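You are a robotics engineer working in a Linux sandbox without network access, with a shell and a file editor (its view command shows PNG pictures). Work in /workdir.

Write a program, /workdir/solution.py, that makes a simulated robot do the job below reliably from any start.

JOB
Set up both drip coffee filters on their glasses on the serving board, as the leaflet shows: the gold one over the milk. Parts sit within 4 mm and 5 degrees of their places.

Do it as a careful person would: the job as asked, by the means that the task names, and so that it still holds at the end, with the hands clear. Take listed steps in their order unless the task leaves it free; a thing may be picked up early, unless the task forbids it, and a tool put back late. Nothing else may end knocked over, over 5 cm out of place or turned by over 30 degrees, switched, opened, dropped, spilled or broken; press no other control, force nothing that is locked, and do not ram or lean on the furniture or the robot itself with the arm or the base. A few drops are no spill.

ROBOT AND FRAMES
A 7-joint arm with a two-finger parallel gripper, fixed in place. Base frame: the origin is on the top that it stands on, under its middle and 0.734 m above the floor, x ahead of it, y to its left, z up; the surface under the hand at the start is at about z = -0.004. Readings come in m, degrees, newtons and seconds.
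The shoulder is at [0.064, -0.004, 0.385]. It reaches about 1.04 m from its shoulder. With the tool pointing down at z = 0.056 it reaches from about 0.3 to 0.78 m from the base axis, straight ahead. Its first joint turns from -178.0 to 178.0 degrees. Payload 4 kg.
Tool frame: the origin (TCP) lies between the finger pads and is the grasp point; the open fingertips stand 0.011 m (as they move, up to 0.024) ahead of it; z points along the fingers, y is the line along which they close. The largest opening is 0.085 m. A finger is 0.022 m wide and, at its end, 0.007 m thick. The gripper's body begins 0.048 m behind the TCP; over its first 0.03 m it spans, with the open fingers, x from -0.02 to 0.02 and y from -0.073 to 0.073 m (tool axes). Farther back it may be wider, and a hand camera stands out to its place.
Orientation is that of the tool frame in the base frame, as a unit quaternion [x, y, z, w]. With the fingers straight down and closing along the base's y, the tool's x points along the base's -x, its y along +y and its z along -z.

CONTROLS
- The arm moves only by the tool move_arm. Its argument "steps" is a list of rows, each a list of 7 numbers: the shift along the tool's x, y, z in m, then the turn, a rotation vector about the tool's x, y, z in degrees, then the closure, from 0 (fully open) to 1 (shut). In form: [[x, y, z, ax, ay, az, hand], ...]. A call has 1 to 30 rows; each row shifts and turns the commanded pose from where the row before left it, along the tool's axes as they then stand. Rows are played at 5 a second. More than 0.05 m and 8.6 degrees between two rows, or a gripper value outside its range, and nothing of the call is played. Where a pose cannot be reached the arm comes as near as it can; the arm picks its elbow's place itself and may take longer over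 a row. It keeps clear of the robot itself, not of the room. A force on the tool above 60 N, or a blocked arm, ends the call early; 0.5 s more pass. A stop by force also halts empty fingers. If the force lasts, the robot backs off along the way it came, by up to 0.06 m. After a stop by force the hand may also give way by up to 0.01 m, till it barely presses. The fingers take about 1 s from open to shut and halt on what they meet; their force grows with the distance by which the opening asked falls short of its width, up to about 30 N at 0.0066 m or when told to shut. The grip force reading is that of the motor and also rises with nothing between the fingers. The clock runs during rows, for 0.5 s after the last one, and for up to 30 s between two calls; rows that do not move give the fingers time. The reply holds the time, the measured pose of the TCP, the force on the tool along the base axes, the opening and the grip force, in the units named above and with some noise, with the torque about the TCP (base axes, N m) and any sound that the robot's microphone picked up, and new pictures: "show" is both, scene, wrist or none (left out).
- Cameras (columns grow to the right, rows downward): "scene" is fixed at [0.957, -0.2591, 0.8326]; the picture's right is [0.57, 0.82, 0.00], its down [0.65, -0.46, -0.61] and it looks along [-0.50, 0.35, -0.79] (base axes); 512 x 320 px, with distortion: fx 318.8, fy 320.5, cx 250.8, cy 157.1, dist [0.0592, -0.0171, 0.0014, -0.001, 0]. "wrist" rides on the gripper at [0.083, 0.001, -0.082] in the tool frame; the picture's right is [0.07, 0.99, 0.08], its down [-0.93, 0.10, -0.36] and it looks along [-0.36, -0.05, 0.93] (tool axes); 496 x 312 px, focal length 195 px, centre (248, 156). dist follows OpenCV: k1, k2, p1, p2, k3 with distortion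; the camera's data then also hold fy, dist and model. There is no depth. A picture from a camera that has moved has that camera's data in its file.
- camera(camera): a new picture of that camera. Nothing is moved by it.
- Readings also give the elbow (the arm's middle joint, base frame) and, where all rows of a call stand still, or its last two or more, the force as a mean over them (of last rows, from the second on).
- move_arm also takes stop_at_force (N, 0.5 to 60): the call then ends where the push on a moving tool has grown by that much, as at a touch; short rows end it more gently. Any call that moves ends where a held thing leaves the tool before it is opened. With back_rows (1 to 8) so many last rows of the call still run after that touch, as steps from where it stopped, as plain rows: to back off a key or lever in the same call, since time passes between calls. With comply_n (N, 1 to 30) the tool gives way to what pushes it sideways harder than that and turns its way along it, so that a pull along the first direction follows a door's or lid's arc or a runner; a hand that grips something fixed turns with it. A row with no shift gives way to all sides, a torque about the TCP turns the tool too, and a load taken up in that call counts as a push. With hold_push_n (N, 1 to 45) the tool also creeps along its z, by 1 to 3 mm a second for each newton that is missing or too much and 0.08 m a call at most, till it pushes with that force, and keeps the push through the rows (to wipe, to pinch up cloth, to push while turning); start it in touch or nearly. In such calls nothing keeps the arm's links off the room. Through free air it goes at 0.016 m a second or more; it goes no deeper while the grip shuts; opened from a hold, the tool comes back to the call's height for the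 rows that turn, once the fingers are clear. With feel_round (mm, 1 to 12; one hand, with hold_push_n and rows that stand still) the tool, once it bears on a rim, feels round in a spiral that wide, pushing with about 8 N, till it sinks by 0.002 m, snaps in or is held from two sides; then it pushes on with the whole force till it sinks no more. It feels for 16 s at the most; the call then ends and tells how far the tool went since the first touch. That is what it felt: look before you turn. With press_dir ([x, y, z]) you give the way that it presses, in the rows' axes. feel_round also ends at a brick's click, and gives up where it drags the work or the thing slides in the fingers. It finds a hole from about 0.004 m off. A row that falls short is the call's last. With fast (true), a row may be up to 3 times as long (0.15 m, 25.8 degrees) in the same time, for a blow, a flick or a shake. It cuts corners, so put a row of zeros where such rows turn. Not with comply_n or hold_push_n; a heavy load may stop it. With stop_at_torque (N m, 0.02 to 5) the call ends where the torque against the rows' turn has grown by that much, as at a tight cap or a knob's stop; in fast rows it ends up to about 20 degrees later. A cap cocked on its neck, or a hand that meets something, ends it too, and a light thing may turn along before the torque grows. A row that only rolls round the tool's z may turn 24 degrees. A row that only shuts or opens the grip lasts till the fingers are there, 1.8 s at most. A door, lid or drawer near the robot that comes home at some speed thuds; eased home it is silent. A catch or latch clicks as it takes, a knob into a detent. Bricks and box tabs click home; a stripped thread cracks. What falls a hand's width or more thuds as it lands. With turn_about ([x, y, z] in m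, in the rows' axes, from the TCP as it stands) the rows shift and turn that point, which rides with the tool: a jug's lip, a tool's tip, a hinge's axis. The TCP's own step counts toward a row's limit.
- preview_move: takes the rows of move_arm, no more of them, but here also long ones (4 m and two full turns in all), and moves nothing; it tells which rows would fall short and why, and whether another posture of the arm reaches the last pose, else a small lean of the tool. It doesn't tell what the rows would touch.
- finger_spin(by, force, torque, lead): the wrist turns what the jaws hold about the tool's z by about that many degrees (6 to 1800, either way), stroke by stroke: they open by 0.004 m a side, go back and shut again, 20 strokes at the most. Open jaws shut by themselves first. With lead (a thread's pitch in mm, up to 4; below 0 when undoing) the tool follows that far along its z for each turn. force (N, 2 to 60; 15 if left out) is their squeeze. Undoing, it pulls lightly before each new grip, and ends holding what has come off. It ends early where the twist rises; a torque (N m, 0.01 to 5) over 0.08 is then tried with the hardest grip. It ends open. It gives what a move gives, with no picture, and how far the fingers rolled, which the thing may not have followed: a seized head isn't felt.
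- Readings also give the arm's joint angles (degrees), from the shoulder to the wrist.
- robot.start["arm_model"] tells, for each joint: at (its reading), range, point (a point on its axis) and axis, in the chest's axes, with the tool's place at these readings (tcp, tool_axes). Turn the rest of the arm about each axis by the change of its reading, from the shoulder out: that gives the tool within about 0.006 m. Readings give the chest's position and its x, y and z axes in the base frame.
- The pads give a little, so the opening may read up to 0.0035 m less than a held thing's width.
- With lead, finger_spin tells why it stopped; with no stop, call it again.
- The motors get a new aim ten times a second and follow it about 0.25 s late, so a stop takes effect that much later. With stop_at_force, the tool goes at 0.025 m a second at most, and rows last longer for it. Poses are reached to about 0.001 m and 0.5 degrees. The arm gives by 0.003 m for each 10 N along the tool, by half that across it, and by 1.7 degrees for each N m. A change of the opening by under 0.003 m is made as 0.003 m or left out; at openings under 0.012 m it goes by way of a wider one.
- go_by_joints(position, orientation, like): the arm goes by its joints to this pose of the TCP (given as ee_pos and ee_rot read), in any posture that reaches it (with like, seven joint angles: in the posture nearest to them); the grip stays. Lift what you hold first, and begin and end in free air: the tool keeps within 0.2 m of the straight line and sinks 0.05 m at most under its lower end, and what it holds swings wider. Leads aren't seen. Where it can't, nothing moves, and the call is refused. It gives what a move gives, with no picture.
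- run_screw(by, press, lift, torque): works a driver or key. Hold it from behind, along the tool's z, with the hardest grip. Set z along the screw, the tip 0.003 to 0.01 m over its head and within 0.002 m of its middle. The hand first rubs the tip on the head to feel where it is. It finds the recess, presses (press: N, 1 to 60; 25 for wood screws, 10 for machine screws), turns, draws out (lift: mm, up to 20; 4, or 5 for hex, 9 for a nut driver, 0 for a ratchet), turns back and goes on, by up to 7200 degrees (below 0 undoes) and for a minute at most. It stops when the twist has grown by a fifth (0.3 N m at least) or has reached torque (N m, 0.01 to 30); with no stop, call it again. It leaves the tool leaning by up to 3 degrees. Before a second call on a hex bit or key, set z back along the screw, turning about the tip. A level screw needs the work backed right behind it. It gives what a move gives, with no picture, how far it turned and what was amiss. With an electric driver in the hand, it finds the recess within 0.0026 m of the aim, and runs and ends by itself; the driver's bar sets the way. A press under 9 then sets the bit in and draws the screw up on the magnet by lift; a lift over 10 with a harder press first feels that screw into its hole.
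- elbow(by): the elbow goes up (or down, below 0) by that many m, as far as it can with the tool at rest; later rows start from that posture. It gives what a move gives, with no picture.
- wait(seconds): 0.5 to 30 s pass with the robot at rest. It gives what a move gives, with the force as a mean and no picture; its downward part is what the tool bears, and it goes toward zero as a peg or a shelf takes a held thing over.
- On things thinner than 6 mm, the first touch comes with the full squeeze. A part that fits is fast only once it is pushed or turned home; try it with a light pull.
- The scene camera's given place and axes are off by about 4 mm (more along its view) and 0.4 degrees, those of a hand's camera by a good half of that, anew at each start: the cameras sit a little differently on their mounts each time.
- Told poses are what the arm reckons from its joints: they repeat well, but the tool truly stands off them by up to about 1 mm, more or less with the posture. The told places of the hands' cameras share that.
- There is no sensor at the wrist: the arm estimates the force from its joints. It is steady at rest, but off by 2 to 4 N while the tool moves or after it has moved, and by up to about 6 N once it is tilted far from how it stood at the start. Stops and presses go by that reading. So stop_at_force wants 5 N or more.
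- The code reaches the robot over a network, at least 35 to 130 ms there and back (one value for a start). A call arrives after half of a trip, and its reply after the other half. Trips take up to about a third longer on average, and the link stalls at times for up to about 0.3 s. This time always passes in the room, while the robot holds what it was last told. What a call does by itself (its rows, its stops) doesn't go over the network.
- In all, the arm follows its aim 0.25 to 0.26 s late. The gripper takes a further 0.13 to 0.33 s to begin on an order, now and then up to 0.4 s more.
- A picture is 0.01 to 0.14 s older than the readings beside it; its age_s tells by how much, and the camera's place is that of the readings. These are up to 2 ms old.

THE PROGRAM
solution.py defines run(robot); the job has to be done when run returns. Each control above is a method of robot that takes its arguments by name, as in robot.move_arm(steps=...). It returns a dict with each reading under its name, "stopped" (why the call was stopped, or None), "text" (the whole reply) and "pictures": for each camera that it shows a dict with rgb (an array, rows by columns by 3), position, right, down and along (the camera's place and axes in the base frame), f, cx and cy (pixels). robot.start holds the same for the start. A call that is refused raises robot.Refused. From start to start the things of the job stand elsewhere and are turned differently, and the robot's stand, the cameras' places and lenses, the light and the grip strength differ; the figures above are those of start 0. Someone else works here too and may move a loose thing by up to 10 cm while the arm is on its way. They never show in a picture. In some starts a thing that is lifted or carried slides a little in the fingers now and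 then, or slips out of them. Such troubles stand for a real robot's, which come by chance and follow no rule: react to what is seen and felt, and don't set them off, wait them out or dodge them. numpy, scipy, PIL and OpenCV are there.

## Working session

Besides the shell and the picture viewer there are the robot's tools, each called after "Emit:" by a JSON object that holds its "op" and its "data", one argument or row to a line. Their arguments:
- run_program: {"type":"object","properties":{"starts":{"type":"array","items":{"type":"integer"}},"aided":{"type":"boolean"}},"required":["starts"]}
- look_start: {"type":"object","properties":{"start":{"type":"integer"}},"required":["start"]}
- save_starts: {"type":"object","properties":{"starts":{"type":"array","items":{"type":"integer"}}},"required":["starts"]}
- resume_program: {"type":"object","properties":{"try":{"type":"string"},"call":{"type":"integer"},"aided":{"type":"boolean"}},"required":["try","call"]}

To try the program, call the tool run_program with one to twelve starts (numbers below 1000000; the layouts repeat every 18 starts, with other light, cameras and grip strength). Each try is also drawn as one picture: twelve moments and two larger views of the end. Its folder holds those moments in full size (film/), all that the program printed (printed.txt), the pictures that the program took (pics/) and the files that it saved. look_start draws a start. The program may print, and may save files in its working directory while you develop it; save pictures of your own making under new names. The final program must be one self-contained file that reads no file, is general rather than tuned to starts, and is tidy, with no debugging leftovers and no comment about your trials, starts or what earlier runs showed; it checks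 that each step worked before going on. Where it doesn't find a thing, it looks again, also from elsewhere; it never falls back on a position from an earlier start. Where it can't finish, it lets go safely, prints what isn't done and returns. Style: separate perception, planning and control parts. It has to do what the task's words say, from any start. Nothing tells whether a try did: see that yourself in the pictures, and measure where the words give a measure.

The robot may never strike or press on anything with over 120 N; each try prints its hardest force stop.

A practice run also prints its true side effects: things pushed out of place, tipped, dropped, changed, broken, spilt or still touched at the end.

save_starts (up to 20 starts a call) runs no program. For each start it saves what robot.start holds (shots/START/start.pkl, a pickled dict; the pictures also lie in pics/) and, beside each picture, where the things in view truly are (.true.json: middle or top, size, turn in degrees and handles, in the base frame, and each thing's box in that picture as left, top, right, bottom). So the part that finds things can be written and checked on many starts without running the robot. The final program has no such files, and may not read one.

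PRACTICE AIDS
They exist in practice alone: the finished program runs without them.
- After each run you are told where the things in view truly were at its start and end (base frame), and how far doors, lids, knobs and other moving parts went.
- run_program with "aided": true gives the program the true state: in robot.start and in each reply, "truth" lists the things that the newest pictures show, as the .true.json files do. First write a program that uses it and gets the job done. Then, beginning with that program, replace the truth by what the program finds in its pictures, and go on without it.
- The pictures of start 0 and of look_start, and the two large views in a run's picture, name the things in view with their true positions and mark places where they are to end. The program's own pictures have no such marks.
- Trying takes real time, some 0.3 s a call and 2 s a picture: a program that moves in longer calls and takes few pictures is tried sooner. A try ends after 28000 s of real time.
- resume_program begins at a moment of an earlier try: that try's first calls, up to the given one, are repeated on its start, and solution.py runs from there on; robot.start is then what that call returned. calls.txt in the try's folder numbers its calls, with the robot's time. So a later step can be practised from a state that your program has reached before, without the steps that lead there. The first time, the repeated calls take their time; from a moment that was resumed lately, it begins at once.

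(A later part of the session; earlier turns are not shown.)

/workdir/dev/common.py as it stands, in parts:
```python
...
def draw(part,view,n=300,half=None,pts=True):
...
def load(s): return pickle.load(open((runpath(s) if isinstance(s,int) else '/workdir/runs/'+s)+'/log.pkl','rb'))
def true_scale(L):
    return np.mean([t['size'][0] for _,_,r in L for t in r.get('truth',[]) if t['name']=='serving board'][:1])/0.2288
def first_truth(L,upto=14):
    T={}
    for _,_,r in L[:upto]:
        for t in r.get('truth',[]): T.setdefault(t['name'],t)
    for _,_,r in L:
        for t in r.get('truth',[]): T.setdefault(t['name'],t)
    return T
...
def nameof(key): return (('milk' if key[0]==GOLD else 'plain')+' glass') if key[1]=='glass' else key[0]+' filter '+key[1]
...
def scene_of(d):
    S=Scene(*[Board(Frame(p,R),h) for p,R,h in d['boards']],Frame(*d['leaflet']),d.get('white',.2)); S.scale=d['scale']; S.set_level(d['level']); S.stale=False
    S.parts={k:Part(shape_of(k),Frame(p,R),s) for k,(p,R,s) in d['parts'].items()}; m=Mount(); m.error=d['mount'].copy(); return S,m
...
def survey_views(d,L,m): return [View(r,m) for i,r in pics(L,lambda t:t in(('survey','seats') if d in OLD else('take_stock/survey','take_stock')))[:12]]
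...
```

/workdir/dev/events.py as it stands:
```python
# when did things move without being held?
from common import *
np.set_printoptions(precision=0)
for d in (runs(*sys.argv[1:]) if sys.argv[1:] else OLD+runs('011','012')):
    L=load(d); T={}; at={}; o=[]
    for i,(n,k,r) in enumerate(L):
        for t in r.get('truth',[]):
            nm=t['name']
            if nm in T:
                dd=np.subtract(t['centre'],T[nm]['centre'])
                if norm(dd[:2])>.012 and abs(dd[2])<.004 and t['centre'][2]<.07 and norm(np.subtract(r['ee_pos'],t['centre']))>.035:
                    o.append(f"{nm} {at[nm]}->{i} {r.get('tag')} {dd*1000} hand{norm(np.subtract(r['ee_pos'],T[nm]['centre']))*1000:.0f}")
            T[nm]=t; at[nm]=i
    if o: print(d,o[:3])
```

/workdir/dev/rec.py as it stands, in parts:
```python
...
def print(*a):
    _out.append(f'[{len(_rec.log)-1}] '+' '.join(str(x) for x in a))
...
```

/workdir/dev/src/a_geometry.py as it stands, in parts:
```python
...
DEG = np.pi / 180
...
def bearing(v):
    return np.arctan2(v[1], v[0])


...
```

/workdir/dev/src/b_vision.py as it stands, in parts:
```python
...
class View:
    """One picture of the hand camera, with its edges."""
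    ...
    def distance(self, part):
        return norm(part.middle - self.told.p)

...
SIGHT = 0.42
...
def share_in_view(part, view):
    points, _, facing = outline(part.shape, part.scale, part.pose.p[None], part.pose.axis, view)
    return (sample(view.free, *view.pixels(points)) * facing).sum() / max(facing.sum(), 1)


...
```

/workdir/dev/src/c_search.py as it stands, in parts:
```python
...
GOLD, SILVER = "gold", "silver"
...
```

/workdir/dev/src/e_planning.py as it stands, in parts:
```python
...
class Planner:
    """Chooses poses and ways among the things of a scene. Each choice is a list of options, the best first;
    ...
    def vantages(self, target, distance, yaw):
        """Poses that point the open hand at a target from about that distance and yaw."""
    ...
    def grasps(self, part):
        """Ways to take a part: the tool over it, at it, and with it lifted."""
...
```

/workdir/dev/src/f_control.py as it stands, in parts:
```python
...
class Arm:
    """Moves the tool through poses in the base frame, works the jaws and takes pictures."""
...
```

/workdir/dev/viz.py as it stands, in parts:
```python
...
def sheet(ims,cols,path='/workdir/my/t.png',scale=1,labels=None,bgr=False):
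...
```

```bash
cd /workdir/dev; timeout 200 python ev.py 015; timeout 100 python events.py 015_start45; cat > t.py <<'E'
from common import *
np.set_printoptions(precision=1)
ims=[]; k=(GOLD,'press')
L=load('015_start44'); a=Arm(type('R',(),dict(start=L[0][2])))
for j in range(254,260): print(j,L[j][0],L[j][2].get('tag'))
S,m=scene_of(L[258][2]['snap']); P=Planner(S,a.kinematics,a.lens); p=S.parts[k]; out=bearing(p.top-a.kinematics.shoulder)
print(p.middle*1000,p.tilt/DEG,first_truth(L,50)['gold filter press'],len(P.grasps(p)),[len(P.vantages(p.top,dd,out+r*DEG)) for dd in(.055,.1,.15,.2) for r in(50,-50)])
for v in survey_views('',L,m):
    if v.distance(p)<SIGHT and share_in_view(p,v)>.3: ims.append(draw(p,v,250))
L=load('015_start45')
for i in(257,261,313):
    r=L[i][2]; S,m=scene_of(r['snap']); v=View(r,m); t=[t for t in r['truth'] if t['name']==nameof(k)][0]; print(i,(S.parts[k].middle-t['centre'])*1000,m.error[:3]*1000,m.error[3:]/DEG,S.scale/true_scale(L))
    ims.append(draw(S.parts[k],v,250,.05)); S2,_=scene_of(L[i+1][2]['snap'])
    if k in S2.parts: ims.append(draw(S2.parts[k],v,250,.05))
S,m=scene_of(L[46][2]['snap']); T=first_truth(L,46); print('45 first',S.level,S.scale/true_scale(L),m.error[:3]*1000,m.error[3:]/DEG,T['serving board'],[(p.middle-T[nameof(k)]['centre'])*1000 for k,p in S.parts.items()][:4])
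L=load('015_start46'); r=L[225][2]; S,m=scene_of(r['snap']); ims.append(draw(S.parts[GOLD,'chamber'],View(r,m),250,.07))
sheet(ims,5)
E
timeout 200 python t.py
```

```text
015_start33 0.8 1.6 0.8 0.7 0.8 dz10 | 0.7 0.7 0.7 0.7 0.7 dz10 sc-0.1 F5@211 elb2 nopre0
015_start34 1.4 0.9 0.9 0.9 0.4 dz10 | 0.4 1.2 0.4 0.4 0.6 dz10 sc-0.1 F4@138 elb1 nopre0
015_start44 1.0 1.0 1.0 286.0/21° 309.7 dz-110 | 1.4 1.4 1.0 149.9/18° 281.9 dz-111 sc-0.0 F4@95 elb10 nopre0 144:take silver dish
015_start45 1.5 0.9 1.1 2.6 1.1 dz10 | 0.3 1.3 1.3 3.1 0.3 dz10 sc-0.5 F4@243 elb5 nopre0
015_start46 0.5 0.5 0.5 0.5 1.1 dz11 | 0.5 1.2 0.5 1.1 0.5 dz11 sc-0.2 F5@157 elb2 nopre0
015_start47 0.8 0.8 1.3 0.2 0.2 dz10 | 1.8 1.8 2.1 1.8 2.1 dz10 sc-0.3 F5@68 elb0 nopre0
015_start48 1.0 1.0 1.4 1.4 1.4 dz10 | 2.2 1.0 1.0 0.0 0.0 dz10 sc0.2 F4@175 elb2 nopre0
015_start49 1.1 0.6 0.4 0.4 0.4 dz10 | 1.2 2.2 1.2 1.6 1.2 dz10 sc-0.3 F5@75 elb4 nopre0 304:travel silver lid
254 move_arm advance/put_in_place/put/let_go/inspect/travel silver chamber
255 move_arm advance/put_in_place/put/let_go/inspect silver chamber
256 preview_move advance/put_in_place/put/let_go/inspect/travel silver chamber
257 move_arm advance/put_in_place/put/let_go/inspect/travel silver chamber
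258 move_arm advance/put_in_place/put/let_go/inspect silver chamber
259 move_arm free_hand
[138.9 163.6  18.7] 20.55003854324214 {'name': 'gold filter press', 'centre': [0.139, 0.164, 0.019], 'size': [0.045, 0.045, 0.03], 'yaw': -28.0, 'tilt': 21, 'foot_top_z': [-0.006, 0.044]} 12 [0, 0, 43, 41, 84, 84, 94, 96]
257 [-0.5 -0.1 -0.3] [ 0.9 -2.7 -2.7] [0.1 0.1 0.1] 0.9945482818963906
261 [ 2.3  2.6 -0.3] [ 0.9 -2.7 -2.7] [0.1 0.1 0.1] 0.9945482818963906
313 [-0.1  0.1 -0.3] [ 0.9 -2.7 -2.7] [0.1 0.1 0.1] 0.9945482818963906
45 first 0.013038058250571185 0.9662017275343001 [-0.  -1.7 -3.9] [-0.   0.1  0.1] {'name': 'serving board', 'centre': [0.469, 0.232, 0.018], 'size': [0.224, 0.107, 0.018], 'yaw': 5.0, 'tilt': 0, 'foot_top_z': [0.01, 0.027]} [array([-0.1,  0.9,  2.4]), array([ 0.6, -0. ,  2.4]), array([-0.4, -0.2,  3.1]), array([ 0.5, -0.6,  3.1])]
```

View /workdir/my/t.png

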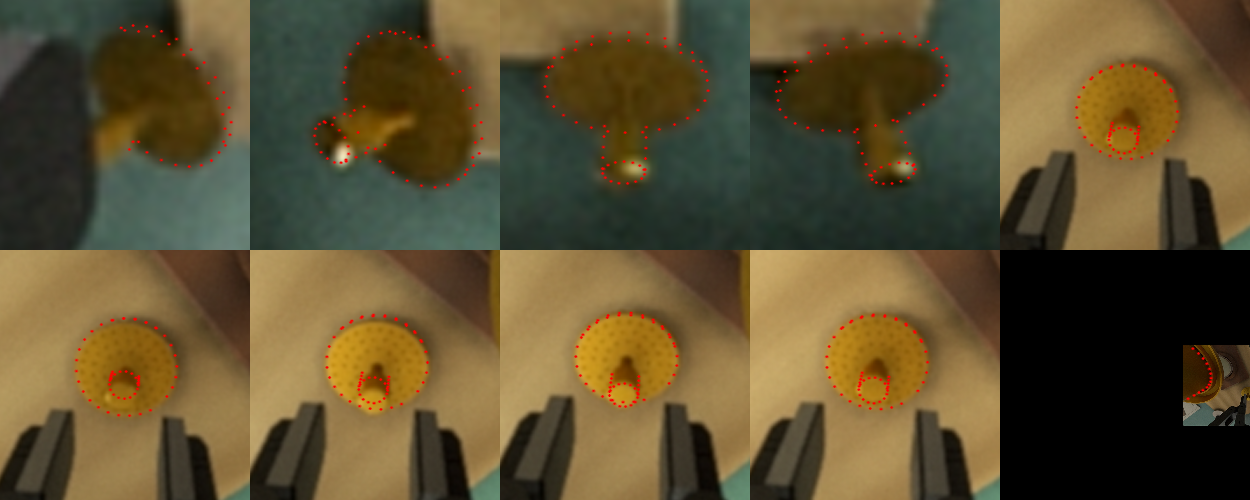

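```bash
cd /workdir/dev; ls; wc -l src/*; cat src/a_geometry.py src/b_vision.py
```

```text
aided1.py
ba.py
build.sh
common.py
ed.py
ev.py
events.py
exlib.py
geo.pkl
geo.py
geo2.py
held.py
mk.py
mkA.py
mkB.py
mock.py
mounts.pkl
mounts0.py
obs.pkl
old
ov.py
rec.py
scores.py
show.py
sino.pkl
src
t.py
t1.py
t2.py
t3.py
tdet.py
tgauge.py
thand.py
tplan.py
trev.py
trev2.py
viz.py
  195 src/a_geometry.py
  245 src/b_vision.py
  192 src/c_search.py
  218 src/d_scene.py
  301 src/e_planning.py
  110 src/f_control.py
  280 src/g_job.py
 1541 total
"""Sets up two drip coffee filters (phin) on their glasses on the serving board.

Every part is round about one axis, so it is found and measured by laying its circles over the
edges in the hand camera's pictures. The parts are stacked in the leaflet's order: glasses, dishes,
chambers, presses, lids. Lengths are in metres and angles in radians unless a name says otherwise.
"""
import copy
from collections import Counter
from dataclasses import dataclass, field, replace

import cv2
import numpy as np
from scipy import ndimage
from scipy.spatial.transform import Rotation, Slerp

# ======================================================================================
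# Geometry and shapes
# ======================================================================================

MM = 0.001
DEG = np.pi / 180
UP = np.array([0.0, 0.0, 1.0])
norm = np.linalg.norm


def unit(v):
    return v / np.maximum(norm(v, axis=-1, keepdims=True), 1e-12)


def heading(angle):
    return np.array([np.cos(angle), np.sin(angle), 0.0])


def bearing(v):
    return np.arctan2(v[1], v[0])


def wrap(angle):
    return (angle + np.pi) % (2 * np.pi) - np.pi


def at_height(point, z):
    return np.array([point[0], point[1], z])


def grid(*ranges):
    """All combinations of the values, along the last axis."""
    return np.stack(np.meshgrid(*ranges, indexing="ij"), -1).astype(float)


def spread(reach, step):
    return step * np.arange(-round(reach / step), round(reach / step) + 1)


def angle_between(a, b):
    return np.arctan2(norm(np.cross(a, b)), a @ b)


def turn(rotvec):
    return cv2.Rodrigues(np.asarray(rotvec, float))[0]


def swing(a, b):
    """The smallest rotation that takes direction a to direction b."""
    return turn(unit(np.cross(a, b) + [1e-9, 0, 0]) * angle_between(a, b))


@dataclass(frozen=True, eq=False)
class Frame:
    """A pose: its origin p and the matrix R whose columns are its axes."""
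    p: np.ndarray
    R: np.ndarray = field(default_factory=lambda: np.eye(3))

    def __matmul__(self, other):
        return Frame(self.p + self.R @ other.p, self.R @ other.R)

    def __call__(self, points):
        return np.asarray(points) @ self.R.T + self.p

    def inverse(self):
        return Frame(-self.R.T @ self.p, self.R.T)

    def shifted(self, by):
        return Frame(self.p + by, self.R)

    def turned(self, rotation, about):
        return Frame(about + rotation @ (self.p - about), rotation @ self.R)

    @property
    def axis(self):
        return self.R[:, 2]


@dataclass(frozen=True, eq=False)
class Shape:
    """A round thing at its nominal size, in mm, with heights counted from its foot.

    circles: (radius, height, from, to), an edge that shows when the direction to the camera lies
             between these angles (degrees from the axis, positive outward). The first is the clearest.
    sides:   (radius, height, radius, height), walls whose outline shows.
    hull:    (radius, height) corners of the outer profile.
    paint:   (radius, height) of a circle on which its colour can be read.
    plainness: the least that its outline agrees with a picture that shows it.
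    """
    name: str
    circles: tuple
    sides: tuple
    hull: tuple
    paint: tuple = None
    plainness: float = 0.32


ALWAYS, ABOVE, OUTER_TOP, OUTER_FOOT = (-180, 180), (-85, 85), (-85, 175), (5, 265)
BELOW = (95, 265)
SEAT = Shape("seat", ((27.7, 9.3, *ABOVE), (33.9, 9.3, *ABOVE), (27.7, 0, -85, -10), (33.9, 0, 10, 85)),
             (), ((34, 0), (34, 9.3)))
GLASS = Shape("glass",
              ((30.3, 81.7, *ALWAYS), (27.3, 81.7, *ALWAYS), (22.4, 9.4, *ALWAYS), (25.3, 3.5, *ALWAYS)),
              ((25.1, 4, 30.2, 81.7),), ((24, 0), (30.3, 81.7)), plainness=0.19)
MILK = replace(GLASS, circles=((23.2, 25.3, *ABOVE),), sides=())
MILK_GLASS = replace(GLASS, circles=MILK.circles + GLASS.circles[:2], plainness=0.3)
DISH = Shape("dish",
             ((41.9, 16.8, *OUTER_TOP), (40, 16.8, *ABOVE), (30.4, 12.8, -60, 60), (28.5, 12.8, -60, 60),
              (38.5, 5.4, 20, 265), (23.5, 0, *BELOW)),
             (), ((23.5, 0), (39, 5.5), (41.8, 17)), (15, 8.5), plainness=0.36)
CHAMBER = Shape("chamber", ((25.4, 55.7, *ABOVE), (27.9, 55.1, *OUTER_TOP), (25.4, 0.8, *OUTER_FOOT)),
                ((25.6, 2, 26.8, 48),), ((25.5, 0), (28, 55.8)), (26.6, 55.8))
PRESS = Shape("press", ((22, 2.8, *OUTER_TOP), (21.7, 0, *OUTER_FOOT), (5.4, 28.3, *OUTER_TOP)),
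              ((5.5, 14, 5.5, 28),), ((22, 0), (22, 3), (5.5, 28.6)), (15, 3))
LID = Shape("lid", ((29.4, 7.7, *OUTER_TOP), (29.3, 6.2, *OUTER_FOOT), (7.1, 27, -85, 0), (5.8, 14.6, 30, 80),
                    (22, 0, 60, 265)),
            ((7, 17, 7.2, 27),), ((22, 0), (29.4, 6.3), (29.4, 8), (7.4, 27.6)), (20, 11.5), plainness=0.39)


@dataclass(eq=False)
class Part:
    """A shape at a pose (origin in the middle of its foot) and a size."""
    shape: Shape
    pose: Frame
    scale: float = 1.0

    def moved(self, pose):
        return replace(self, pose=pose)

    def size(self, nominal_mm):
        return np.asarray(nominal_mm) * MM * self.scale

    def point(self, height_mm):
        return self.pose.p + self.size(height_mm) * self.pose.axis

    def ring(self, radius_mm, height_mm, count=16):
        angles = np.linspace(0, 2 * np.pi, count, endpoint=False)
        return self.pose(self.size(np.c_[radius_mm * np.cos(angles), radius_mm * np.sin(angles),
                                         np.full(count, height_mm)]))

    @property
    def hull(self):
        return np.vstack([self.ring(*corner) for corner in self.shape.hull])

    @property
    def radius(self):
        return self.size(max(radius for radius, _ in self.shape.hull))

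    @property
    def middle(self):
        return self.point(self.shape.hull[-1][1] / 2)

    @property
    def top(self):
        return self.point(self.shape.hull[-1][1])

    @property
    def tilt(self):
        return angle_between(self.pose.axis, UP)


FULL_OPENING, FINGER_WIDTH = 0.085, 0.022


def fingertip(opening):
    """How far the fingertips stand ahead of the TCP; they swing on links as the jaws open."""
    return -0.0331 + np.sqrt(0.05715 ** 2 - (opening / 2 - 0.0062) ** 2)


def hand_blocks(opening):
    """The fingers and the gripper's body as convex blocks of eight corners each, in the tool frame."""
    tip, half = fingertip(opening), opening / 2
    finger = [(tip, 0.011, half, half + 0.007), (tip - 0.037, 0.011, half, half + 0.014),
              (tip - 0.040, 0.0135, half, half + 0.020), (tip - 0.058, 0.0195, half - 0.004, half + 0.034),
              (-0.070, 0.0195, 0.012, 0.066)]
    body = [(-0.050, 0.020, 0.0, 0.020), (-0.075, 0.037, 0.0, 0.042)]
    return np.array([[[front * x, side * y, z] for z, x, *ys in pair for front in (-1, 1) for y in ys]
                     for side in (-1, 1) for cuts in (finger, body) for pair in zip(cuts, cuts[1:])])


# ======================================================================================
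# Perception
# ======================================================================================

def tool_pose(reply):
    return Frame(np.array(reply["ee_pos"], float), Rotation.from_quat(reply["ee_rot"]).as_matrix())


def sample(image, u, v):
    """Bilinear values of an image at pixel places given as 2-D arrays; zero outside it."""
    return cv2.remap(image, np.asarray(u, np.float32), np.asarray(v, np.float32), cv2.INTER_LINEAR)


class Mount:
    """How the hand camera truly sits, relative to where the robot says it does."""

    def __init__(self):
        self.error = np.zeros(6)

    @property
    def frame(self):
        return Frame(self.error[:3], turn(self.error[3:]))


class View:
    """One picture of the hand camera, with its edges."""

    def __init__(self, reply, mount):
        picture = reply["pictures"]["wrist"]
        axes = Rotation.from_matrix(np.column_stack([picture[k] for k in ("right", "down", "along")]))
        self.told = Frame(np.array(picture["position"], float), axes.as_matrix())
        self.mount, self.tool = mount, tool_pose(reply)
        self.f, self.cx, self.cy = picture["f"], picture["cx"] - 0.5, picture["cy"] - 0.5
        self.rgb = np.asarray(picture["rgb"], np.float32)
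        self.free = self._clear_of(self.tool(hand_blocks(reply["gripper_width"])))
        self.tone = cv2.GaussianBlur(np.sqrt(self.rgb + 4), (0, 0), 0.6)
        gx, gy = (cv2.Scharr(self.tone, -1, *order, scale=1 / 32) for order in ((1, 0), (0, 1)))
        xx, yy, xy = (gx * gx).sum(2), (gy * gy).sum(2), (gx * gy).sum(2)
        self.grain = float(np.sqrt(np.percentile((xx + yy)[self.free > 0], 35))) + 1e-3
        weight = self.free / (xx + yy + (2.5 * self.grain) ** 2)
        self.edges = np.dstack([(xx - yy) * weight, 2 * xy * weight, self.free])
        self.soft_edges = cv2.GaussianBlur(self.edges, (0, 0), 1.2)

    @property
    def camera(self):
        return self.told @ self.mount.frame

    def _clear_of(self, bodies):
        """A mask of the picture outside some convex bodies, each given by its corners."""
        clear = np.ones(self.rgb.shape[:2], np.uint8)
        for body in bodies:
            local = self.camera.inverse()(body)
            if local[:, 2].max() > 0:
                corners = np.stack(self.pixels(local), -1).clip(-20000, 20000)
                cv2.fillConvexPoly(clear, cv2.convexHull(corners.astype(np.int32)), 0)
        return cv2.erode(clear, np.ones((7, 7)), borderValue=0).astype(np.float32)

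    def _masked(self, mask):
        view = copy.copy(self)
        view.free = self.free * mask
        view.edges, view.soft_edges = self.edges * mask[..., None], self.soft_edges * mask[..., None]
        return view

    def without(self, parts):
        """This view with the parts blanked out."""
        return self._masked(self._clear_of([part.hull for part in parts]))

    def through(self, ring):
        """This view with all blanked out but what shows through a ring of points."""
        return self._masked(1 - self._clear_of([ring]))

    def distance(self, part):
        return norm(part.middle - self.told.p)

    def pixels(self, local):
        depth = np.maximum(local[..., 2], 1e-3)
        return self.cx + self.f * local[..., 0] / depth, self.cy + self.f * local[..., 1] / depth

    def project(self, points):
        return self.pixels(self.camera.inverse()(points))

    def colours(self, points):
        """The colours at a 2-D array of points, and whether each is in plain view."""
        u, v = self.project(points)
        return sample(self.rgb, u, v), sample(self.free, u, v) > 0.99


def outline(shape, scale, feet, axes, view, density=1.0):
    """Points on the edges of a shape at many poses, as one view would see them.

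    Gives arrays over (pose, point): the points in the camera's frame, the edges' normals in the
    picture, and whether the shape turns that point to the camera.
    """
    camera = view.camera
    feet = camera.inverse()(feet).astype(np.float32)
    axes = (np.broadcast_to(axes, feet.shape) @ camera.R).astype(np.float32)
    eye_height = -(feet * axes).sum(1, keepdims=True)
    toward = -feet - eye_height * axes
    eye_reach = norm(toward, axis=1, keepdims=True) + 1e-9
    basis = np.stack([toward / eye_reach, np.cross(axes, toward / eye_reach), axes], 1)
    size, pieces = float(MM * scale), []
    for radius, height, low, high in shape.circles:
        angle = np.linspace(0, 2 * np.pi, int(density * (14 + radius)), endpoint=False, dtype=np.float32)
        sight = np.degrees(np.arctan2(eye_reach * np.cos(angle) - radius * size, eye_height - height * size))
        points = np.stack([radius * np.cos(angle), radius * np.sin(angle), height + 0 * angle], -1) * size
        along = np.stack([-np.sin(angle), np.cos(angle), 0 * angle], -1)
        pieces.append((points @ basis, along @ basis, (sight - low) % 360 <= high - low))
    for r0, h0, r1, h1 in shape.sides:
        share = np.linspace(0.05, 0.95, int(density * (3 + (h1 - h0) / 6)) + 1, dtype=np.float32)
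        radius, height = (r0 + share * (r1 - r0)) * size, (h0 + share * (h1 - h0)) * size
        slope = (r1 - r0) / (h1 - h0)
        cos = np.clip((r0 * size + slope * (eye_height - h0 * size)) / eye_reach, -1, 1) + 0 * share
        for sin in (np.sqrt(1 - cos ** 2), -np.sqrt(1 - cos ** 2)):
            points = np.stack([radius * cos, radius * sin, height + 0 * cos], -1)
            along = np.stack([slope * cos, slope * sin, 1 + 0 * cos], -1)
            pieces.append((points @ basis, along @ basis, abs(cos) < 0.9))
    points, along, facing = (np.concatenate(arrays, 1) for arrays in zip(*pieces))
    points = points + feet[:, None]
    nx = along[..., 1] * points[..., 2] - points[..., 1] * along[..., 2]
    ny = points[..., 0] * along[..., 2] - along[..., 0] * points[..., 2]
    length = np.sqrt(nx * nx + ny * ny) + 1e-12
    return points, (nx / length, ny / length), facing & (points[..., 2] > 0.02)


SIGHT = 0.42


def edge_scores(shape, scale, feet, axes, views, coarse=False):
    """For each pose, how well the pictures' edges follow the shape's: about 0 for not at all, 1 at best."""
    agree, seen = np.zeros(len(feet)), np.zeros(len(feet))
    density = 0.4 if coarse else 1.0
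    axes = np.broadcast_to(axes, feet.shape)
    for view in views:
        u, v = view.project(feet)
        near = np.flatnonzero((abs(u - view.cx) < 1.2 * view.cx) & (abs(v - view.cy) < 1.2 * view.cy)
                              & (norm(feet - view.told.p, axis=1) < SIGHT))
        for first in range(0, len(near), 2000):
            batch = near[first:first + 2000]
            points, (nx, ny), facing = outline(shape, scale, feet[batch], axes[batch], view, density)
            edges = sample(view.soft_edges if coarse else view.edges, *view.pixels(points))
            agree[batch] += ((edges[..., 0] * (nx * nx - ny * ny) + edges[..., 1] * 2 * nx * ny) * facing).sum(1)
            seen[batch] += (edges[..., 2] * facing).sum(1)
    return agree / np.maximum(seen, density * 30 * np.sqrt(max(len(views), 1)))


def agreement(part, views):
    return edge_scores(part.shape, part.scale, part.pose.p[None], part.pose.axis, views)[0]


def share_in_view(part, view):
    points, _, facing = outline(part.shape, part.scale, part.pose.p[None], part.pose.axis, view)
    return (sample(view.free, *view.pixels(points)) * facing).sum() / max(facing.sum(), 1)


def cross_sections(part, view, steps):
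    """Cuts across the part's outline where it is in plain view, at these steps in pixels.

    Gives the outline's points in the camera's frame, its normals in the picture, and the steepness
    of the picture at each step but the first and the last.
    """
    points, (nx, ny), facing = outline(part.shape, part.scale, part.pose.p[None], part.pose.axis, view, 1.5)
    points, nx, ny = points[0], nx.T, ny.T
    u, v = view.pixels(points[:, None])
    us, vs = u + nx * steps, v + ny * steps
    tone = sum(sample(view.tone, us - k * ny, vs + k * nx) for k in (-1.2, 0, 1.2)) / 3
    slope = norm(tone[:, 2:] - tone[:, :-2], axis=2) * (sample(view.free, us, vs)[:, 1:-1] > 0.5)
    keep = facing[0] & (sample(view.free, u, v)[:, 0] > 0.99)
    return points[keep], np.c_[nx, ny][keep], slope[keep]


def support(part, views):
    """The share of the part's outline that lies right on an edge of its own direction, however faint.
    It comes out lower where little of the part was seen."""
    hits, seen = 0.0, 60
    for view in views:
        points, normals, slope = cross_sections(part, view, spread(1.5, 0.5))
        if len(points):
            edges = sample(view.edges, *view.pixels(points[None]))[0]
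            aligned = np.cos(np.arctan2(edges[:, 1], edges[:, 0]) - 2 * bearing(normals.T)).clip(0) ** 6
            hits += aligned @ (slope[:, 1:4].max(1) > slope[:, [0, 4]].max(1))
            seen += len(points)
    return hits / seen


def evidence(part, views):
    """How surely the views show a part where it was measured. Above 1 it counts as found."""
    return np.sqrt(max(agreement(part, views), 0) * support(part, views)) / part.shape.plainness


def edge_offsets(part, view, reach):
    """Looks across the part's outline for the nearest clear edge, about `reach` pixels to either side.

    Gives the outline's points, the pixels by which each moves across its edge for a metre's shift,
    the offsets found and their weights.
    """
    steps = spread(2 * reach + 1.5, 0.5)
    points, normals, slope = cross_sections(part, view, steps)
    left, mid, right = slope[:, :-2], slope[:, 1:-1], slope[:, 2:]
    clarity = mid ** 2 / (mid ** 2 + (2.5 * view.grain) ** 2) * ((mid >= left) & (mid > right) & (left * right > 0))
    best = np.arange(len(mid)), (clarity * mid ** 0.25 * np.exp(-0.5 * (steps[2:-2] / reach) ** 2)).argmax(1)
    between = 0.25 * (right - left)[best] / np.maximum((2 * mid - left - right)[best], 1e-6)
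    depth, camera = points[:, 2:], view.camera
    gain = np.c_[normals, -(normals * points[:, :2] / depth).sum(1)] * view.f / depth
    return camera(points), gain @ camera.R.T, steps[2:-2][best[1]] + between.clip(-0.25, 0.25), clarity[best]


LOOSE = (0.02, 0.02, 0.02, 0.3, 0.3, 0.3)
LEVEL = (0.02, 0.02, 0.02, 1e-4, 1e-4, 1e-4)
RESTING = (0.02, 0.02, 1e-4, 1e-4, 1e-4, 1e-4)
NARROWING = (3, 3, 2, 2, 1.5, 1.5, 1, 1, 0.8, 0.8)


def fit(parts, views, slack=LOOSE, about=None, reaches=NARROWING, calibrate=False):
    """Moves the parts until their outlines lie on the pictures' edges, and returns them.

    slack tells how far each may be expected to shift along and turn about the axes of the frame
    `about`, or else the base's axes at its foot. With calibrate, their common size and the camera's
    mount are adjusted as well.
    """
    mount, count = views[0].mount, 6 * len(parts)
    prior = np.diag(np.r_[np.tile(slack, len(parts)), 0.05, 0.0015, 0.0015, [0.003] * 4] ** -2)
    change = np.r_[np.zeros(count + 1), mount.error]
    frames = [about or Frame(part.pose.p) for part in parts]
    active = count + 7 * calibrate
    for reach in reaches:
        normal, pull = prior.copy(), -prior @ change
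        for index, (part, frame) in enumerate(zip(parts, frames)):
            columns = np.r_[6 * index:6 * index + 6, count:count + 7]
            for view in views:
                points, gain, offset, weight = edge_offsets(part, view, reach)
                camera = view.camera
                rows = np.column_stack([gain @ frame.R, np.cross(points - frame.p, gain) @ frame.R,
                                        ((points - part.pose.p) * gain).sum(1), -gain @ camera.R,
                                        -np.cross(points - camera.p, gain) @ camera.R])
                weighted = rows.T * weight / (1 + (offset / (0.6 * reach)) ** 2)
                normal[np.ix_(columns, columns)] += weighted @ rows
                pull[columns] += weighted @ offset
        step = np.zeros(count + 7)
        step[:active] = np.linalg.solve(normal[:active, :active], pull[:active])
        change += step
        mount.error = mount.error + step[-6:]
        parts = [Part(part.shape, part.pose.turned(turn(frame.R @ move[3:]), frame.p).shifted(frame.R @ move[:3]),
                      part.scale * (1 + step[count]))
                 for part, frame, move in zip(parts, frames, step[:count].reshape(-1, 6))]
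    return parts
```

```bash
cd /workdir/dev; cat src/c_search.py
```

```text
CELL = 0.005
WORK_BOARD_SIZE, SERVING_BOARD_SIZE, BOARD_THICKNESS = (0.585, 0.255), (0.229, 0.11), 0.0115


@dataclass(frozen=True, eq=False)
class Board:
    """A level board: the frame in the middle of its top, x along it, and its half length and width."""
    frame: Frame
    half: np.ndarray

    @property
    def corners(self):
        return self.frame(grid((-1, 1), (-1, 1), 0).reshape(4, 3) * np.r_[self.half, 0])

    def outside(self, points):
        """How far the points lie beyond its edges; below zero within them."""
        return (abs(self.frame.inverse()(points)[..., :2]) - self.half).max(-1)

    def outward(self, points):
        """The direction across the edge that is nearest to each point."""
        return unit(np.stack([self.outside(points + MM * axis) - self.outside(points) for axis in np.eye(3)], -1))


def top_view(views, points):
    """The logarithm of the colour at a 2-D array of points, from the nearest views; NaN where unseen."""
    total, weights = 0.0, 0.0
    for view in views:
        colours, seen = view.colours(points)
        weight = (seen / norm(points - view.told.p, axis=-1) ** 6)[..., None]
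        total, weights = total + weight * np.log(colours + 8), weights + weight
    return (total / np.where(weights > 0, weights, np.nan)).astype(np.float32)


def best_rectangle(image, centre, plane, size):
    """The rectangle of about that size that is brighter than its surroundings on all four sides, or None."""
    slope = np.nan_to_num(np.dstack(np.gradient(ndimage.gaussian_filter(image, 0.8, radius=1))))
    slope = (slope / (norm(slope, axis=2, keepdims=True) + 0.1)).astype(np.float32)
    halves = [np.arange(round(0.44 * length / CELL), round(0.56 * length / CELL) + 1) for length in size]
    best, board = 0.3, None
    for yaw in np.arange(0, 180, 2) * DEG:
        axes = turn(yaw * UP)
        cells = plane @ axes.T / CELL + len(plane) // 2
        turned, sides = sample(slope, cells[..., 1], cells[..., 0]) @ axes[:2, :2].astype(np.float32), []
        for axis in (0, 1):
            lines = ndimage.uniform_filter1d(turned[..., axis], int(0.85 * size[1 - axis] / CELL), 1 - axis)
            sides += [np.array([np.roll(sign * lines, sign * half, axis) for half in halves[axis]]) for sign in (1, -1)]
        score = np.prod([side.max(0).clip(0) for side in sides], 0) ** 0.25
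        i, j = np.unravel_index(score.argmax(), score.shape)
        if score[i, j] > best:
            ends = CELL * np.array([[half[side[:, i, j].argmax()] for side in pair]
                                    for half, pair in zip(halves, (sides[:2], sides[2:]))])
            middle = plane[i, j] + np.r_[ends @ [-0.5, 0.5], 0]
            best, board = score[i, j], Board(Frame(centre + axes @ middle, axes), ends.mean(1))
    return board


def find_board(views, centre, reach, tint, size):
    """A board that stands out in the tint, or None. A second pass leaves out the edges of its duller neighbours."""
    plane = grid(spread(reach, CELL), spread(reach, CELL), 0)[:, :, 0]
    image = top_view(views, centre + plane) @ tint
    board = best_rectangle(image, centre, plane, size)
    if board is None:
        return None
    around = np.nanmedian(image[abs(board.outside(centre + plane) - 0.015) < 0.01])
    return best_rectangle(image.clip(around), centre, plane, size)


def find_work_board(views, centre):
    return find_board(views, at_height(centre, 0.007), 0.7, (1, -0.3, -0.7), WORK_BOARD_SIZE)


def find_serving_board(views, work_board):
    return find_board(views, work_board.frame.p + 0.009 * UP, 0.35, (0.5, -1.2, -0.3), SERVING_BOARD_SIZE)


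LEAFLET_WIDTH, LEAFLET_LENGTH, LEAFLET_LEAN = 0.42, 0.3, 28 * DEG


def find_leaflet(views, board):
    """The frame in the middle of the leaflet's lower edge, x to the reader's right, or None."""
    strip = grid(spread(LEAFLET_WIDTH / 2 + 0.04, CELL), spread(0.015, CELL))
    paper = (np.sign(strip[..., 1]) + 1) / 2 * (abs(strip[..., 0]) < LEAFLET_WIDTH / 2)
    pattern = ((paper - paper.mean()) / (paper.var() * paper.size)).astype(np.float32)
    behind = grid(spread(0.4, CELL), board.half[1] + np.arange(-0.01, 0.16, CELL), -BOARD_THICKNESS)[:, :, 0]
    best, leaflet = 0.15, None
    for yaw in grid((0, 180), spread(12, 1)).sum(-1).ravel() * DEG:
        frame = board.frame.turned(turn(yaw * UP), board.frame.p)
        red = top_view(views, frame(behind))[..., 0]
        if np.isnan(red).mean() < 0.5:
            contrast = cv2.matchTemplate(np.nan_to_num(red, nan=np.nanmean(red)), pattern, cv2.TM_CCORR)
            i, j = np.unravel_index(contrast.argmax(), contrast.shape) + np.array(paper.shape) // 2
            if contrast.max() > best:
                best, leaflet = contrast.max(), Frame(frame(behind[i, j]), frame.R)
    return leaflet


def tilted_axes(tilts):
    """Directions at these angles (degrees) from the upright, about 12 degrees apart."""
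    return np.array([np.cos(tilt) * UP + np.sin(tilt) * heading(angle) for tilt in np.radians(tilts)
                     for angle in np.linspace(0, 2 * np.pi, 1 + int(30 * np.sin(tilt)), endpoint=False)])


def best_pose(part, views, shifts, axes):
    """The part at the one of these shifts of its middle and these axes that suits the pictures best."""
    feet = (part.middle + shifts.reshape(-1, 1, 3) - norm(part.middle - part.pose.p) * axes).reshape(-1, 3)
    axes = np.tile(axes, (len(feet) // len(axes), 1))
    best = edge_scores(part.shape, part.scale, feet, axes, views, coarse=True).argmax()
    return part.moved(Frame(feet[best], swing(UP, axes[best])))


def measure(part, views, floors):
    """A part's pose near its supposed one: level on one of the floor heights, unless it is clearly not.

    A single view tells little about distance, so it leaves a leaning part at its supposed height.
    """
    def fitted(guesses, slack):
        return max((fit([guess], views, slack)[0] for guess in guesses), key=lambda found: agreement(found, views))

    near = spread(0.006, 0.003)
    level = [best_pose(part.moved(Frame(at_height(part.middle, z))), views, grid(near, near, 0), UP[None])
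             for z in floors]
    level = fitted(level, RESTING)
    leaning = best_pose(part, views, grid(near, near, near), np.vstack([part.pose.axis, tilted_axes((0, 11, 22))]))
    leaning = fitted([leaning, level], LOOSE)
    if len(views) == 1:
        sight = leaning.middle - views[0].camera.p
        leaning = leaning.moved(leaning.pose.shifted(sight * (part.middle - leaning.middle)[2] / sight[2]))
    off = leaning.tilt > 2.5 * DEG or abs(leaning.middle[2] - level.middle[2]) > 2.5 * MM
    return leaning if off and agreement(leaning, views) > 1.04 * agreement(level, views) else level


def measure_ring(ring, views):
    """A seat's ring near its supposed place. Its two edges are easily mixed up, so several fits are compared."""
    around, near = spread(0.024, 0.003), spread(0.004, 0.004)
    ring = best_pose(ring, views, grid(around, around, 0), UP[None])
    fits = [fit([ring.moved(ring.pose.shifted(shift))], views, RESTING)[0] for shift in grid(near, near, 0).reshape(-1, 3)]
    return max(fits, key=lambda found: support(found, views))


def measure_held(part, view):
    """A held part's pose: as supposed, unless it has clearly slid or swung between the pads.

    A dish hangs by its wall, so it can also tip about the pinch.
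    """
    pads = Frame(view.tool([0, 0, 0.02]), view.tool.R)
    held = pads.inverse() @ part.pose
    tips, tipping = (spread(8 * DEG, DEG), 0.01) if part.shape is DISH else (0, 0.003)
    slides, results = 0.006 + spread(0.018, 0.001), []
    for doubt, swinging, moves in ((0, 0.003, grid(0, 0, 0, tips, 0, 0)),
                                   (0.08, 0.005, grid(0, 0, slides, tips, 0, 0)),
                                   (0.16, 0.05, grid(spread(0.009, 0.0015), 0, slides, 0, spread(0.5, 0.05), 0))):
        moves = moves.reshape(-1, 6)
        turns = Rotation.from_rotvec(moves[:, 3:])
        feet, axes = pads(turns.apply(held.p) + moves[:, :3]), turns.apply(held.axis) @ pads.R.T
        best = edge_scores(part.shape, part.scale, feet, axes, [view]).argmax()
        found, = fit([part.moved(Frame(feet[best], swing(UP, axes[best])))], [view],
                     (0.0005, 0.0002, 0.0002, tipping, swinging, 1e-4), pads, NARROWING[4:])
        results.append((agreement(found, [view]) - doubt, found))
    return max(results, key=lambda result: result[0])[1]


def candidates(shape, scale, views, feet, axes, possible, count=10):
    """The likeliest of a shape's possible poses, which are given as arrays over (floor, row, column)."""
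    rims, scores = replace(shape, circles=shape.circles[:2], sides=()), np.zeros(possible.shape)
    scores[possible] = edge_scores(rims, scale, feet[possible], axes[possible], views, coarse=True)
    peaks = (scores == ndimage.maximum_filter(scores, (2 * len(feet), 11, 11))) & (scores > 0)
    return [Part(shape, Frame(feet[peaks][best], swing(UP, axes[peaks][best])), scale)
            for best in np.argsort(-scores[peaks])[:count]]


GOLD, SILVER = "gold", "silver"


def warmth(points, views):
    """How much green outweighs blue at a 2-D array of points."""
    readings = [view.colours(points) for view in views]
    ratios = [(green + 4) / (blue + 4) for colours, seen in readings for _, green, blue in colours[seen]]
    return np.log(np.median(ratios or 1.0))


def paper_warmth(leaflet, views):
    sheet = leaflet @ Frame(np.zeros(3), turn([-LEAFLET_LEAN, 0, 0]))
    return warmth(sheet(grid(spread(0.18, 0.01), 0, 0.15 + spread(0.12, 0.01))[:, 0]), views)


def set_of(part, views, white):
    """Whether the part belongs to the gold filter or the silver one; the milk goes with the gold."""
    if part.shape.paint is None:
        return GOLD if agreement(replace(part, shape=MILK), views) > 0.35 else SILVER
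    return GOLD if warmth(part.ring(*part.shape.paint)[None], views) > white + 0.17 else SILVER
```

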